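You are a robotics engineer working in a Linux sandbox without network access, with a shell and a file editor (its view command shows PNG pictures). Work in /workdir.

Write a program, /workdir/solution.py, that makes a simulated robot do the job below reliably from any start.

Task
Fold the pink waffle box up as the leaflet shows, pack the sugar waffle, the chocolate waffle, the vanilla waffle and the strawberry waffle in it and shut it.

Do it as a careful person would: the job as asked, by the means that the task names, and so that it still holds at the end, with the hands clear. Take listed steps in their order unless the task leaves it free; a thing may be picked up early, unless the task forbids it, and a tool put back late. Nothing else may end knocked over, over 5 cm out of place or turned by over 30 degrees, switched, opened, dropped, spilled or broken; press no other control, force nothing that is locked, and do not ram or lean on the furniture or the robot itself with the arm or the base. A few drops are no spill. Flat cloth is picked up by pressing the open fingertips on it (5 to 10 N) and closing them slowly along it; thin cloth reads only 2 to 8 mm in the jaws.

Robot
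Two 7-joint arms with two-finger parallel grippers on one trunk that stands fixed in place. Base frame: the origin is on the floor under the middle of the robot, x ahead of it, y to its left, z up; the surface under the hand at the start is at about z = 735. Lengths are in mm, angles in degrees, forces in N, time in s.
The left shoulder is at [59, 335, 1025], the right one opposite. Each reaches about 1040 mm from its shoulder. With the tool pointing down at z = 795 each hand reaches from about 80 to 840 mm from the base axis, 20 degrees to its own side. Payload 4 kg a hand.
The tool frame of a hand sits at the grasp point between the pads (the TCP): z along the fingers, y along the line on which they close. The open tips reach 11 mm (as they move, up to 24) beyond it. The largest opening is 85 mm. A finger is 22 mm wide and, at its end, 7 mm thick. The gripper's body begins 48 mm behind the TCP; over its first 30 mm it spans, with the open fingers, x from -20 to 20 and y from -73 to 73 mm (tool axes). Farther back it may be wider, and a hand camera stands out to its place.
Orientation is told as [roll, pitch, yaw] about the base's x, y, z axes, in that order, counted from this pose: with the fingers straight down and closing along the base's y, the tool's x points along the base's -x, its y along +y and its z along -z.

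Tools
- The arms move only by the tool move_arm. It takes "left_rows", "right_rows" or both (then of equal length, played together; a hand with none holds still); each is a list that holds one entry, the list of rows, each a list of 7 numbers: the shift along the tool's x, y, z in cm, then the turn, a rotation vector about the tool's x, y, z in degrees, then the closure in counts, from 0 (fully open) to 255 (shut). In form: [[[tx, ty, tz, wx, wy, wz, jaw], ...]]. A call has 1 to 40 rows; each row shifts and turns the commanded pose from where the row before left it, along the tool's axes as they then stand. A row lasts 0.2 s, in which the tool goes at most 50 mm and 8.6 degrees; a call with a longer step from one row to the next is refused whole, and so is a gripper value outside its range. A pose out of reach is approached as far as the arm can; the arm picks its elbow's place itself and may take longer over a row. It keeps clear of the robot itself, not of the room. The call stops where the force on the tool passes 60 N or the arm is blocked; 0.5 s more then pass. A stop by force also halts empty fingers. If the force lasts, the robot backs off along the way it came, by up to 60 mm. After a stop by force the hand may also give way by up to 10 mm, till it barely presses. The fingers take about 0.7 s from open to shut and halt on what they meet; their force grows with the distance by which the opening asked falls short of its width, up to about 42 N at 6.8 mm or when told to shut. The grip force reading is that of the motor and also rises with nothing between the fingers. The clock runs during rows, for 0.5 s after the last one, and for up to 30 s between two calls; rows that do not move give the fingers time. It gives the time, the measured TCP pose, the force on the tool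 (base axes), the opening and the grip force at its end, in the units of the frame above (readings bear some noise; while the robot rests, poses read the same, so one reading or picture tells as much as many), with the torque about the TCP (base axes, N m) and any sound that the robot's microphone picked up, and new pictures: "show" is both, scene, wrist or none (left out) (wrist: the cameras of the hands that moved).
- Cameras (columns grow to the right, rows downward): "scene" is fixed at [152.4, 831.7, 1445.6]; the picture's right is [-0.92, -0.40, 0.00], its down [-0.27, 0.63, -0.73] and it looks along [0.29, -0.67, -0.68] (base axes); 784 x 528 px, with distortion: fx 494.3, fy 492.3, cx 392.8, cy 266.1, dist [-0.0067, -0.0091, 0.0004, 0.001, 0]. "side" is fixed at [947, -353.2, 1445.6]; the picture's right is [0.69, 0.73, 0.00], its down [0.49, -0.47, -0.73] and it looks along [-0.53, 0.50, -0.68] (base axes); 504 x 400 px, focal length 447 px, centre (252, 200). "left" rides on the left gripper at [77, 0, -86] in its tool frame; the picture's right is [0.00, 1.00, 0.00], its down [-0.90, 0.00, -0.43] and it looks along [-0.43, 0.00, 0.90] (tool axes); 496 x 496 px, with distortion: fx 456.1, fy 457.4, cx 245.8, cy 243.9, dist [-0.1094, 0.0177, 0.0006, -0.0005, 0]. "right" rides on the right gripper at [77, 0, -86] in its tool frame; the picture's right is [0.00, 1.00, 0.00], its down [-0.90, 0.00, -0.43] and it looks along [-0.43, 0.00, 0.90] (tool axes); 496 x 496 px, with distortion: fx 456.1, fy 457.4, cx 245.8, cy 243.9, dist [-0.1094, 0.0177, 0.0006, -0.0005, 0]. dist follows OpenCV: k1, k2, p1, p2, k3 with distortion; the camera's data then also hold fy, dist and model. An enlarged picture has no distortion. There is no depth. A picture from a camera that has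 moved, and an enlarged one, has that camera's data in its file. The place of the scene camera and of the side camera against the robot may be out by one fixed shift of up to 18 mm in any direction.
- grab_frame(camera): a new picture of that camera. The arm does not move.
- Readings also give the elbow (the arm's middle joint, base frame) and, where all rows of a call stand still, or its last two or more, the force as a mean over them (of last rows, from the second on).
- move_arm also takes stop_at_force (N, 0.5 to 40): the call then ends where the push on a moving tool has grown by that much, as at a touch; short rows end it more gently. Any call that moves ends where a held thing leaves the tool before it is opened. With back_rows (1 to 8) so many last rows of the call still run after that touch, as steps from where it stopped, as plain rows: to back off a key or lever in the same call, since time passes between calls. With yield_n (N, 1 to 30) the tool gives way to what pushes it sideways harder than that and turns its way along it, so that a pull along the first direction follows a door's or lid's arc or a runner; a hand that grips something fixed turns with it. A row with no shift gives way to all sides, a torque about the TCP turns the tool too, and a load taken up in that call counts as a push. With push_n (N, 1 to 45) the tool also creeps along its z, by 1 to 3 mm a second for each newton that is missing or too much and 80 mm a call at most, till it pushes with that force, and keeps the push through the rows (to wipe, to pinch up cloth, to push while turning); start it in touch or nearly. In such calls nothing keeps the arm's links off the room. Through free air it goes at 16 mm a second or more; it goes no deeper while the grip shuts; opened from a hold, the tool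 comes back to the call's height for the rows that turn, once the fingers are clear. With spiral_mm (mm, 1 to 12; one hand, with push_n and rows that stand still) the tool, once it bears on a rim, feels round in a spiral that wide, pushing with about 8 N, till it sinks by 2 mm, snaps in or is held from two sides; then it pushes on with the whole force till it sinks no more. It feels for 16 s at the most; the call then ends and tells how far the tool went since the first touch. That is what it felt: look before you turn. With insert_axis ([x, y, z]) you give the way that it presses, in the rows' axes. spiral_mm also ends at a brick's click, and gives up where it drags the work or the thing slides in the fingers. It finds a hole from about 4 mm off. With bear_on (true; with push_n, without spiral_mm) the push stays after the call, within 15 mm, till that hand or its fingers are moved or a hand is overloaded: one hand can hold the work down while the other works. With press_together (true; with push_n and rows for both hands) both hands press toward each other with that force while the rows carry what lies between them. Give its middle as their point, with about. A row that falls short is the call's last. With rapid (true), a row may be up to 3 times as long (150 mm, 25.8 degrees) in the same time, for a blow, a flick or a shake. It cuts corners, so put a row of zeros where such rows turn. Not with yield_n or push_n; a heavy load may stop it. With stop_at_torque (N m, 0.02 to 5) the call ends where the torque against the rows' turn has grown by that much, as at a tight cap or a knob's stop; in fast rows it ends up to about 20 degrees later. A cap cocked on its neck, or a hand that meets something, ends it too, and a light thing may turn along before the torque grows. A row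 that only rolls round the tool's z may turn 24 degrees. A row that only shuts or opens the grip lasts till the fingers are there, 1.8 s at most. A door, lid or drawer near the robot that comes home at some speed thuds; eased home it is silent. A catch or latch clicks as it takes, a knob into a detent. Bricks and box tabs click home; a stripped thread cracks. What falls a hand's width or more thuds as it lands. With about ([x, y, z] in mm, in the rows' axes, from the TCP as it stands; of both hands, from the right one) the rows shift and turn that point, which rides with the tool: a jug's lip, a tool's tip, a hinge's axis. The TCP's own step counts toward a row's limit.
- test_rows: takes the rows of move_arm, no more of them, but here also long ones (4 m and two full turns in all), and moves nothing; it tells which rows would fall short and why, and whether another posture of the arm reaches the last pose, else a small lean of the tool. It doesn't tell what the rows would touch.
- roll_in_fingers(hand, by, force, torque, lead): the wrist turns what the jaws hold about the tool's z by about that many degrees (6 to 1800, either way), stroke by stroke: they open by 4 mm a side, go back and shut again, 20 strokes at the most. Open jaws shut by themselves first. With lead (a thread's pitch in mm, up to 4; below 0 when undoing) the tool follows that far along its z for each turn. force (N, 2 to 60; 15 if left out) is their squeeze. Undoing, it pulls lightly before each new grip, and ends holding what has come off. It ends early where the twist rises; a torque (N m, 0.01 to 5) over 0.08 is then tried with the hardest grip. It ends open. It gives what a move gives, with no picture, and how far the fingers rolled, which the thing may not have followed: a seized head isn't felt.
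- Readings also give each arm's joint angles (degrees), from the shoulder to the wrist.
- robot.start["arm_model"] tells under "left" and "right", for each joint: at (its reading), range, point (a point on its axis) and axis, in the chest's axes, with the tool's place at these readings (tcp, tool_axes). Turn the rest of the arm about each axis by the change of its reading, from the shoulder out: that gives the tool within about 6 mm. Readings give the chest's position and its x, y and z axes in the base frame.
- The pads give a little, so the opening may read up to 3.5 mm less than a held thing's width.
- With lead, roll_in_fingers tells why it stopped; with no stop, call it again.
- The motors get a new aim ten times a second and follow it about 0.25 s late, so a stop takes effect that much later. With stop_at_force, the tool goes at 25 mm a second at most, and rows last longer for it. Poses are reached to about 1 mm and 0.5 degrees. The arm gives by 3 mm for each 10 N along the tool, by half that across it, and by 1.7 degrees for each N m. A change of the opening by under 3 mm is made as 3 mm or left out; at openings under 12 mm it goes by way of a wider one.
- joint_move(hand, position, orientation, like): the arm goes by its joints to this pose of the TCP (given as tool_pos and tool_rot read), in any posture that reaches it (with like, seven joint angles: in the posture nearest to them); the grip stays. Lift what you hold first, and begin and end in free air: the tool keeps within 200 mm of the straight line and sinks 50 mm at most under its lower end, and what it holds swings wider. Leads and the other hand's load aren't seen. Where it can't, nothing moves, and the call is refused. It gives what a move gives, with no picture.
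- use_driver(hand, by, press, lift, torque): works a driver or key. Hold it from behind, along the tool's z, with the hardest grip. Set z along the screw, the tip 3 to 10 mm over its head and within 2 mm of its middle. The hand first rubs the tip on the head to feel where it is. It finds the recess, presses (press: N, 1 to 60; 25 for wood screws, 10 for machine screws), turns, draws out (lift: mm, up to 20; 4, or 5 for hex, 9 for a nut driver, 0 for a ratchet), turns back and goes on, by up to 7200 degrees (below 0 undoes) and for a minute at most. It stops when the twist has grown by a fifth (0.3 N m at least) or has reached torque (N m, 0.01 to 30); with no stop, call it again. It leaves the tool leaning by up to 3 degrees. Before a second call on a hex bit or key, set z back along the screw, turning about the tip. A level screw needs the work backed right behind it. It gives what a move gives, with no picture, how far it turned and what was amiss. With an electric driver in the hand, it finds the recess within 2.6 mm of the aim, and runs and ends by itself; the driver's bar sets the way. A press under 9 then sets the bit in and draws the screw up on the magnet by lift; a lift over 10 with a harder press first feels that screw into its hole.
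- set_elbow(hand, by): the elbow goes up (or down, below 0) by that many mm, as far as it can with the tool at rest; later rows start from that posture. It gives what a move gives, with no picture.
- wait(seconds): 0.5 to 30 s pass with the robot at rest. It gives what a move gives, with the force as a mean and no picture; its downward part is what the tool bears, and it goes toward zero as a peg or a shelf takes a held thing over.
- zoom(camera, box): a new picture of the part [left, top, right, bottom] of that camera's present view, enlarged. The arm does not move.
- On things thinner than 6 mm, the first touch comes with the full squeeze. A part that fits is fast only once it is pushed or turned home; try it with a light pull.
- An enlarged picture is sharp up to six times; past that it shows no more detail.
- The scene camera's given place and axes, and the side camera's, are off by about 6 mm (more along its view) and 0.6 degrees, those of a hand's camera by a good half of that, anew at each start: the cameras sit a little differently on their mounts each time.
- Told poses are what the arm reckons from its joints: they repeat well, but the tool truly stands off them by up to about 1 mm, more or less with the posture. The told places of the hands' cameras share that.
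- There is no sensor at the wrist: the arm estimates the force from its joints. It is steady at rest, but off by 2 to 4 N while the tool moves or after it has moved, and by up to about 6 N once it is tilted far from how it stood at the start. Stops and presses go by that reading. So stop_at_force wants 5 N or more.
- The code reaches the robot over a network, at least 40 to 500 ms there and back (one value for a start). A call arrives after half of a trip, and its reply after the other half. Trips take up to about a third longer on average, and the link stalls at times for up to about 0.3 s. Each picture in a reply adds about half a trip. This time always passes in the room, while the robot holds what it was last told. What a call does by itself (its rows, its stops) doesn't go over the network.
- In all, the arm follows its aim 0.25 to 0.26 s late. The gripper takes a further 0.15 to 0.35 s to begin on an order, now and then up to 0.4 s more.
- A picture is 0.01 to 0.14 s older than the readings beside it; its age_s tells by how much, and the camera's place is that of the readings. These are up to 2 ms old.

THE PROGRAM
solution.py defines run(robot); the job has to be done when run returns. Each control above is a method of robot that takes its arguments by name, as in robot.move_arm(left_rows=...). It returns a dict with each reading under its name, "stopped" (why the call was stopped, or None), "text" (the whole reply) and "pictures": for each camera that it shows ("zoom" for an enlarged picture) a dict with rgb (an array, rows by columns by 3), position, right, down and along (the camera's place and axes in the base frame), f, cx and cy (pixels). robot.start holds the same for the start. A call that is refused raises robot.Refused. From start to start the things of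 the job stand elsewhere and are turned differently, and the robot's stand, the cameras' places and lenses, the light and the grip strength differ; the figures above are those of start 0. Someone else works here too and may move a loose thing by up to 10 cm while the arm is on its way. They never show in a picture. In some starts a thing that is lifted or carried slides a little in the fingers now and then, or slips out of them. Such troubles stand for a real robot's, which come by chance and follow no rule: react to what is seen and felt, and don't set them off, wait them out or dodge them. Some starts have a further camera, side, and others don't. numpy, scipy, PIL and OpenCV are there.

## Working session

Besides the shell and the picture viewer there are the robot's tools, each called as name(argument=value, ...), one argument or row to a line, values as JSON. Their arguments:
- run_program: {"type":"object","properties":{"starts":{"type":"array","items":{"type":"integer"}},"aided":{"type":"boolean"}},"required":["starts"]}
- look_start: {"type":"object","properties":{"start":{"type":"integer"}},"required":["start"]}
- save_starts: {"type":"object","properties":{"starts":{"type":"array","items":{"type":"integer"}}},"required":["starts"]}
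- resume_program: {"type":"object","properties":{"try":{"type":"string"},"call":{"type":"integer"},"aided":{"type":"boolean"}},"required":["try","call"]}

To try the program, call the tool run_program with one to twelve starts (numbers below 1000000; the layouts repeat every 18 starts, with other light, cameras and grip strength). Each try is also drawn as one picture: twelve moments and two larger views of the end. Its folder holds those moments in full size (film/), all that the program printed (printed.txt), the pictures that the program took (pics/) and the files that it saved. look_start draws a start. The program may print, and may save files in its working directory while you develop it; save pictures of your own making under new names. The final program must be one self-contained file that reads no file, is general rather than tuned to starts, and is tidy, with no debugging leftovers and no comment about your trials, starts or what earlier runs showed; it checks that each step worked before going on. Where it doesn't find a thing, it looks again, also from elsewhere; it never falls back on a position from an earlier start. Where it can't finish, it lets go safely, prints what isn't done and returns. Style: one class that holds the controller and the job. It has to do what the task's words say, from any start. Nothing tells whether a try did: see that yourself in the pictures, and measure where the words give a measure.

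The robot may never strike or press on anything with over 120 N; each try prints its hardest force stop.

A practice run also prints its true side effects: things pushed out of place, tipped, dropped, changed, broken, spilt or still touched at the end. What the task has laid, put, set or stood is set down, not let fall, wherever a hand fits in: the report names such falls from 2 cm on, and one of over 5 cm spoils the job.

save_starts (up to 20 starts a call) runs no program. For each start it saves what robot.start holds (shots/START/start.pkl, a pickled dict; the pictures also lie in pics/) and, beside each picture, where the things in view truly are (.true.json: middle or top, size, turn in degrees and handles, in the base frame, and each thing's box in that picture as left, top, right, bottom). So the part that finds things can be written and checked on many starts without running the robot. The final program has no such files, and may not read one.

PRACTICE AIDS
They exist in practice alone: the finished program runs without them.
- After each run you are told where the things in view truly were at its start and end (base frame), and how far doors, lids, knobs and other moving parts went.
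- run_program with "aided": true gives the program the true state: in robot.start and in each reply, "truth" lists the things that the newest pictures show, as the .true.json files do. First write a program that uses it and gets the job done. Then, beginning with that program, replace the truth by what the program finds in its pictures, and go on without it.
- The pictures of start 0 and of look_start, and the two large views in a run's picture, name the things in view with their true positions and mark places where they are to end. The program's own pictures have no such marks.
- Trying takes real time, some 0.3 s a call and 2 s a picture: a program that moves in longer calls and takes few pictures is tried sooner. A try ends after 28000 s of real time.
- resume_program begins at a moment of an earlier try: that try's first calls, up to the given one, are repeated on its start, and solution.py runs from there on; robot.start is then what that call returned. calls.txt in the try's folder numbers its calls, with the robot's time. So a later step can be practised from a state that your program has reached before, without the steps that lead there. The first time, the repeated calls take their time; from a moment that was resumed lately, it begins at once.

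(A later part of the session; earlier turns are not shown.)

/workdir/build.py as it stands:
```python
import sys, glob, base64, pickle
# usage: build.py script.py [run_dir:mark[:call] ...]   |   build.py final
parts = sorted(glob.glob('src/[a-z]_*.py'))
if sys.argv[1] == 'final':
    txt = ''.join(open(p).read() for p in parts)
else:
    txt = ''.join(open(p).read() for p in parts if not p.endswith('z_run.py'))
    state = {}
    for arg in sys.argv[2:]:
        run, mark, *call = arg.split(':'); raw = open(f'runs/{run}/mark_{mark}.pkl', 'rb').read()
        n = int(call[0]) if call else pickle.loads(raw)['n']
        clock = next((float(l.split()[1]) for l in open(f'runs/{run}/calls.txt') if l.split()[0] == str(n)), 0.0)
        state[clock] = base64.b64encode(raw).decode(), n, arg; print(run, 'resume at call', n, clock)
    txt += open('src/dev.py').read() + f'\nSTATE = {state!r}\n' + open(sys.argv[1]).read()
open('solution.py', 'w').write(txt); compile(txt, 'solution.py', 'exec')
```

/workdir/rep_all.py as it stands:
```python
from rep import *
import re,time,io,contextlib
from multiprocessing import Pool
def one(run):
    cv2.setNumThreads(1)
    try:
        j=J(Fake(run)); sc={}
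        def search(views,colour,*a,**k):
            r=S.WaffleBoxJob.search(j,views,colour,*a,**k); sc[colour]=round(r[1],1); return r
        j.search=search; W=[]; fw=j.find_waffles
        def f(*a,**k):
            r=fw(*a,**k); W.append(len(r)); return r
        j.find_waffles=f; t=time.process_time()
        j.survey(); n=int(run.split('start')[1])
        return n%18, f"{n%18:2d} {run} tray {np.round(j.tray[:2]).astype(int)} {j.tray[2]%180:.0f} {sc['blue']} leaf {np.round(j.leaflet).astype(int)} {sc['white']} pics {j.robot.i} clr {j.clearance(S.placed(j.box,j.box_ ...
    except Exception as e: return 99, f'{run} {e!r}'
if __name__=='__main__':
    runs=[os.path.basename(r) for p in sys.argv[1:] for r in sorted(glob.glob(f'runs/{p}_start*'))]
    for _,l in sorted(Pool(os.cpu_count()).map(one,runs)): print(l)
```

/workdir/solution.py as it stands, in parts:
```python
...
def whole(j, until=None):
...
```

resume_program(
  try="122_start8010",
  call=101,
  aided=true,
)

```text
start 8010: the program ran to its end; ended at 202 s after 2 calls; force stops 0; side effects: waffle box is still touched; waffle box left back ear is still touched; picture: runs/125_start8010/film.png
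truly, at the start (base frame, mm): pink waffle box middle [414.0, 246.0, 736.0], turned -14.0 degrees; sugar waffle middle [491.0, -229.0, 749.0], turned -38.0 degrees; pink waffle box inside top [414.0, 248.0, 737.0], turned -14.0 degrees; chocolate waffle middle [540.0, -171.0, 749.0], turned -43.0 degrees; vanilla waffle middle [404.0, -156.0, 749.0], turned -41.0 degrees; strawberry waffle middle [452.0, -98.0, 749.0], turned -37.0 degrees; pink waffle box right side middle [541.0, 214.0, 736.0], turned to 0.0 degrees (shut 90.0, open 0.0); pink waffle box right front ear middle [513.0, 106.0, 736.0], turned to -0.0 degrees (shut 90.0, open 0.0); pink waffle box front wall middle [387.0, 140.0, 736.0], turned to -0.0 degrees (shut 90.0, open 0.0); pink waffle box right back ear middle [567.0, 320.0, 736.0], turned to 0.0 degrees (shut 90.0, open 0.0); pink waffle box wall top middle [380.0, 113.0, 736.0], turned to -0.0 degrees (shut 90.0, open 0.0); pink waffle box inner wall middle [374.0, 88.0, 736.0], turned to -0.0 degrees (shut 90.0, open 0.0); pink waffle box back wall middle [441.0, 353.0, 736.0], turned to -0.0 degrees (shut 90.0, open 0.0); waffle tray middle [472.0, -164.0, 741.0], turned -130.0 degrees; waffle box leaflet middle [789.0, 128.0, 868.0], turned -86.0 degrees; pink waffle box left side middle [287.0, 278.0, 736.0], turned to 0.0 degrees (shut 90.0, open 0.0)
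truly, at the end (base frame, mm): pink waffle box middle [500.0, 207.0, 739.0], turned 1.0 degrees; sugar waffle middle [491.0, -229.0, 749.0], turned -38.0 degrees; pink waffle box inside top [500.0, 209.0, 740.0], turned 1.0 degrees; chocolate waffle middle [540.0, -171.0, 749.0], turned -43.0 degrees; vanilla waffle middle [404.0, -156.0, 749.0], turned -41.0 degrees; strawberry waffle middle [452.0, -98.0, 749.0], turned -37.0 degrees; pink waffle box left back ear middle [410.0, 310.0, 761.0], turned to 30.8 degrees (shut 90.0, open 0.0); pink waffle box front wall middle [502.0, 97.0, 736.0], turned to 1.7 degrees (shut 90.0, open 0.0); pink waffle box left side middle [400.0, 204.0, 762.0], turned to 104.7 degrees (shut 90.0, open 0.0); pink waffle box wall top middle [503.0, 70.0, 736.0], turned to 0.5 degrees (shut 90.0, open 0.0); pink waffle box right side middle [609.0, 209.0, 763.0], turned to 83.5 degrees (shut 90.0, open 0.0); pink waffle box left front ear middle [402.0, 93.0, 759.0], turned to -1.3 degrees (shut 90.0, open 0.0); pink waffle box back wall middle [497.0, 317.0, 739.0], turned to -7.4 degrees (shut 90.0, open 0.0); pink waffle box left lid wing middle [374.0, 423.0, 736.0], turned to 0.1 degrees (shut 90.0, open 0.0); pink waffle box inner wall middle [503.0, 44.0, 737.0], turned to 0.0 degrees (shut 90.0, open 0.0); pink waffle box right back ear middle [580.0, 293.0, 768.0], turned to 86.1 degrees (shut 90.0, open 0.0)
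truly, parts that move: pink waffle box right side turns from 90 (shut) to 0 (open) degrees: 0 at the start, 0 to 89 on the way, 83.5 at the end; pink waffle box right front ear turns from 90 (shut) to 0 (open) degrees: -0 at the start, -0.6 to -0 on the way, -0.6 at the end; pink waffle box front wall turns from 90 (shut) to 0 (open) degrees: -0 at the start, -0 to 1.7 on the way, 1.7 at the end; pink waffle box right back ear turns from 90 (shut) to 0 (open) degrees: 0 at the start, 0 to 147.8 on the way, 86.1 at the end; pink waffle box wall top turns from 90 (shut) to 0 (open) degrees: -0 at the start, -0 to 0.5 on the way, 0.5 at the end; pink waffle box inner wall turns from 90 (shut) to 0 (open) degrees: -0 at the start, -0 to -0 on the way, 0 at the end; pink waffle box back wall turns from 90 (shut) to 0 (open) degrees: -0 at the start, -7.4 to -0 on the way, -7.4 at the end; pink waffle box left side turns from 90 (shut) to 0 (open) degrees: 0 at the start, 0 to 104.7 on the way, 104.7 at the end
TEXT clock: 200.7 | left_tool_pos: [378.3, 297.6, 775.2] | left_tool_rot: [0.3, -0.4, 91.2] | left_wrist_force: [-8.3, 18.8, 5.5] | left_torque: [-0.23, -0.04, 0.0] | left_width: 23.9 | left_gripper_force: 0.0 | left_joint angles: [-2.8, 32.6, -11.7, 129.2, 19.6, 20.2, 63.3] | left_elbow: [285.1, 346.9, 1380.1] | right_tool_pos: [489.7, 180.8, 751.3] | right_tool_rot: [1.6, 20.0, -90.4] | right_wrist_force: [7.8, -12.0, 19.3] | right_still pressing with: 20 | right_torque: [-0.15, -0.21, -0.27] | right_width: 86.4 | right_gripper_force: 3.3 | right_joint angles: [31.6, 59.9, -24.1, 75.0, 13.0, 33.0, 37.8] | right_elbow: [372.3, -145.1, 1237.9] | left joints allow a turn about the tool's z of: [160.0, -330.0] | chest position: [-0.3, 0.1, 1024.9] | chest axes: [[1.0, 0.0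, 0.0005], [0.0, 1.0, 0.0], [-0.0005, 0.0, 1.0]]
BOX [500.  207.4   1.3] {'far wall': 83.5, 'near wall': 104.7, 'far front ear': -0.6, 'far back ear': 86.1, 'near front ear': -1.3, 'near back ear': 30.8, 'front wall': 1.7, 'rim': 0.5, 'inner wall': 0.0, 'back wall': -9.4, 'near wing': 0.1, 'floor': 2.0}
left [-119.6   93.    40.2] [91.2  0.3 -0.4] [-8.3 18.8  5.5]
right [-10.9 -26.4  16.3] [-90.7  -1.8 -20. ] [  7.8 -12.   19.3]
```

```bash
cd /workdir; grep -l "pop('side'\|!= 'side'\|NOSIDE\|no_side\|noside" exp*.py t*.py rep*.py fake.py runs/*/solution.py 2>/dev/null | head -40; grep -n "side" rep.py rep_all.py fake.py | head
```

```text
rep.py:15:        s.start['pictures']={c:load(f) for c in ('scene','right','left','side') for n,cc,f in s.p if n==0 and cc==c}; s.p=[x for x in s.p if x[0]]; s.i=0
```

```bash
cd /workdir && grep -n "side'" exp*.py t*.py | cut -c1-200 | head -20; for f in runs/*/solution.py; do tail -40 $f | grep -H --label=$f -E "side['\"]" | grep -v "for c in ('scene', 'side')" | grep -v "right side" | cut -c1-220; done | head -20; cat exp.py
```

```text
exp.py:3:    j.robot.grab_frame(camera='scene'); j.robot.grab_frame(camera='side')
exp2.py:1:def pk(j, tag, cams=('scene', 'side')):
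exp2.py:18:    for c in ('scene', 'side'):
exp3.py:1:def pk(j, tag, cams=('scene', 'side')):
exp4.py:1:def pk(j, tag, cams=('scene', 'side')):
exp5.py:1:def pk(j, tag, cams=('scene', 'side')):
exp5.py:11:        r = mv(*a, **k); pk(j, '', ('side',)); return r
exp5.py:19:        for c in ('scene', 'side'):
exp_c2.py:6:        for cam in ('side', 'right'): j.robot.grab_frame(camera=cam)
exp_c3.py:18:        rec(t); j.robot.grab_frame(camera='side'); j.robot.grab_frame(camera='right')
exp_ear.py:4:    for c in ('scene', 'side'): j.robot.grab_frame(camera=c)
exp_front.py:2:    for c in ('side', 'right', 'left'): j.robot.grab_frame(camera=c)
exp_retry.py:2:    for c in ('side', 'right', 'left'): j.robot.grab_frame(camera=c)
exp_roll.py:2:    for c in ('side', 'right', 'left'): j.robot.grab_frame(camera=c)
exp_roll.py:5:    for c in ('side', 'right', 'left'): j.robot.grab_frame(camera=c)
t11.py:5:    for c in ('scene','right','left','side'):
t17.py:9:    for V in (V0,[v for v in V0 if v['camera']!='side']):
runs/014_start1/solution.py:        import pickle; pickle.dump(dict(state=st, n=s.robot.n, reading={k: v for k, v in s.reading.items() if k not in ('pictures', 'truth', 'scene', 'side', 'left', 'right')}), open(f'mark_{n
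runs/014_start1/solution.py:    CAMS = ['left', 'right', 'scene', 'side']
runs/015_start1/solution.py:        import pickle; pickle.dump(dict(state=st, n=s.robot.n, reading={k: v for k, v in s.reading.items() if k not in ('pictures', 'truth', 'scene', 'side', 'left', 'right')}), open(f'mark_{n
runs/015_start1/solution.py:    CAMS = ['left', 'right', 'scene', 'side']
runs/015_start8/solution.py:        import pickle; pickle.dump(dict(state=st, n=s.robot.n, reading={k: v for k, v in s.reading.items() if k not in ('pictures', 'truth', 'scene', 'side', 'left', 'right')}), open(f'mark_{n
runs/015_start8/solution.py:    CAMS = ['left', 'right', 'scene', 'side']
runs/016_start1/solution.py:    def peek(s, tag='', cam='side', take=True):
runs/016_start1/solution.py:        import pickle; pickle.dump(dict(state=st, n=s.robot.n, reading={k: v for k, v in s.reading.items() if k not in ('pictures', 'truth', 'scene', 'side', 'left', 'right')}), open(f'mark_{n
runs/016_start1/solution.py:    CAMS = ['left', 'right', 'scene', 'side']
runs/017_start1/solution.py:        import pickle; pickle.dump(dict(state=st, n=s.robot.n, reading={k: v for k, v in s.reading.items() if k not in ('pictures', 'truth', 'scene', 'side', 'left', 'right')}), open(f'mark_{n
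runs/017_start1/solution.py:    CAMS = ['left', 'right', 'scene', 'side']
runs/018_start1/solution.py:        import pickle; pickle.dump(dict(state=st, n=s.robot.n, reading={k: v for k, v in s.reading.items() if k not in ('pictures', 'truth', 'scene', 'side', 'left', 'right')}), open(f'mark_{n
runs/018_start1/solution.py:    CAMS = ['left', 'right', 'scene', 'side']
runs/020_start1/solution.py:    CAMS = ['left', 'right', 'scene', 'side']
runs/021_start1/solution.py:    def peek(s, tag='', cam='side', take=True):
runs/021_start1/solution.py:        import pickle; pickle.dump(dict(state=st, n=s.robot.n, reading={k: v for k, v in s.reading.items() if k not in ('pictures', 'truth', 'scene', 'side', 'left', 'right')}), open(f'mark_{n
runs/021_start1/solution.py:    CAMS = ['left', 'right', 'scene', 'side']
runs/022_start1/solution.py:    CAMS = ['left', 'right', 'scene', 'side']
runs/023_start1/solution.py:    CAMS = ['left', 'right', 'scene', 'side']
runs/027_start1/solution.py:    def peek(s, tag='', cam='side', take=True):
def script(j):
    j.relief = {}
    j.robot.grab_frame(camera='scene'); j.robot.grab_frame(camera='side')
    j.box = j.true_box(); log('BOX', j.box)
    if '7017' in j.case:
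        j.watch = ('far wall', 'near wall', 'far back ear', 'near back ear'); j.peek()
        for h in (LEFT, RIGHT): log(h, within(j.box, j.aim[h][0]), attitude_of(j.aim[h][1]), j.force(h))
    else:
        j.watch = ('far wall', 'near wall', 'far wing', 'near wing', 'lid', 'flap', 'back wall'); j.where = ('lid', 'right lid wing', 'left lid wing')
        j.opening = {LEFT: 76.0, RIGHT: 85.0}
        for h in (LEFT, RIGHT): log(h, within(j.box, j.aim[h][0]), attitude_of(j.aim[h][1]), j.force(h))
        log('want', within(j.box, j.lid_pusher(170.0)[0]))
        j.peek()
        for a in np.arange(172.0, 186.0, 4.0):
            j.move(LEFT, [j.lid_pusher(a)], stop_at_force=12.0); j.peek()
        j.rest(6.0); j.peek()
        j.shift(LEFT, j.along(0, 10, 20), step=5.0); j.peek()
        j.shift(LEFT, j.along(0, 0, 60)); j.rest(3.0); j.peek()
```

```bash
cd /workdir && cat > exp_noside.py <<'E'
def script(j):
    j.robot.start['pictures'] = {k: v for k, v in j.robot.start['pictures'].items() if k != 'side'}
    j.mounts.pop('side', None); j.casts.pop('side', None)
    whole(j)
E
python3 build.py exp_noside.py; tail -8 solution.py
```

```text
            if step[0] == until: return
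    print('ALL DONE, clicks', j.clicks)

STATE = {}
def script(j):
    j.robot.start['pictures'] = {k: v for k, v in j.robot.start['pictures'].items() if k != 'side'}
    j.mounts.pop('side', None); j.casts.pop('side', None)
    whole(j)
```

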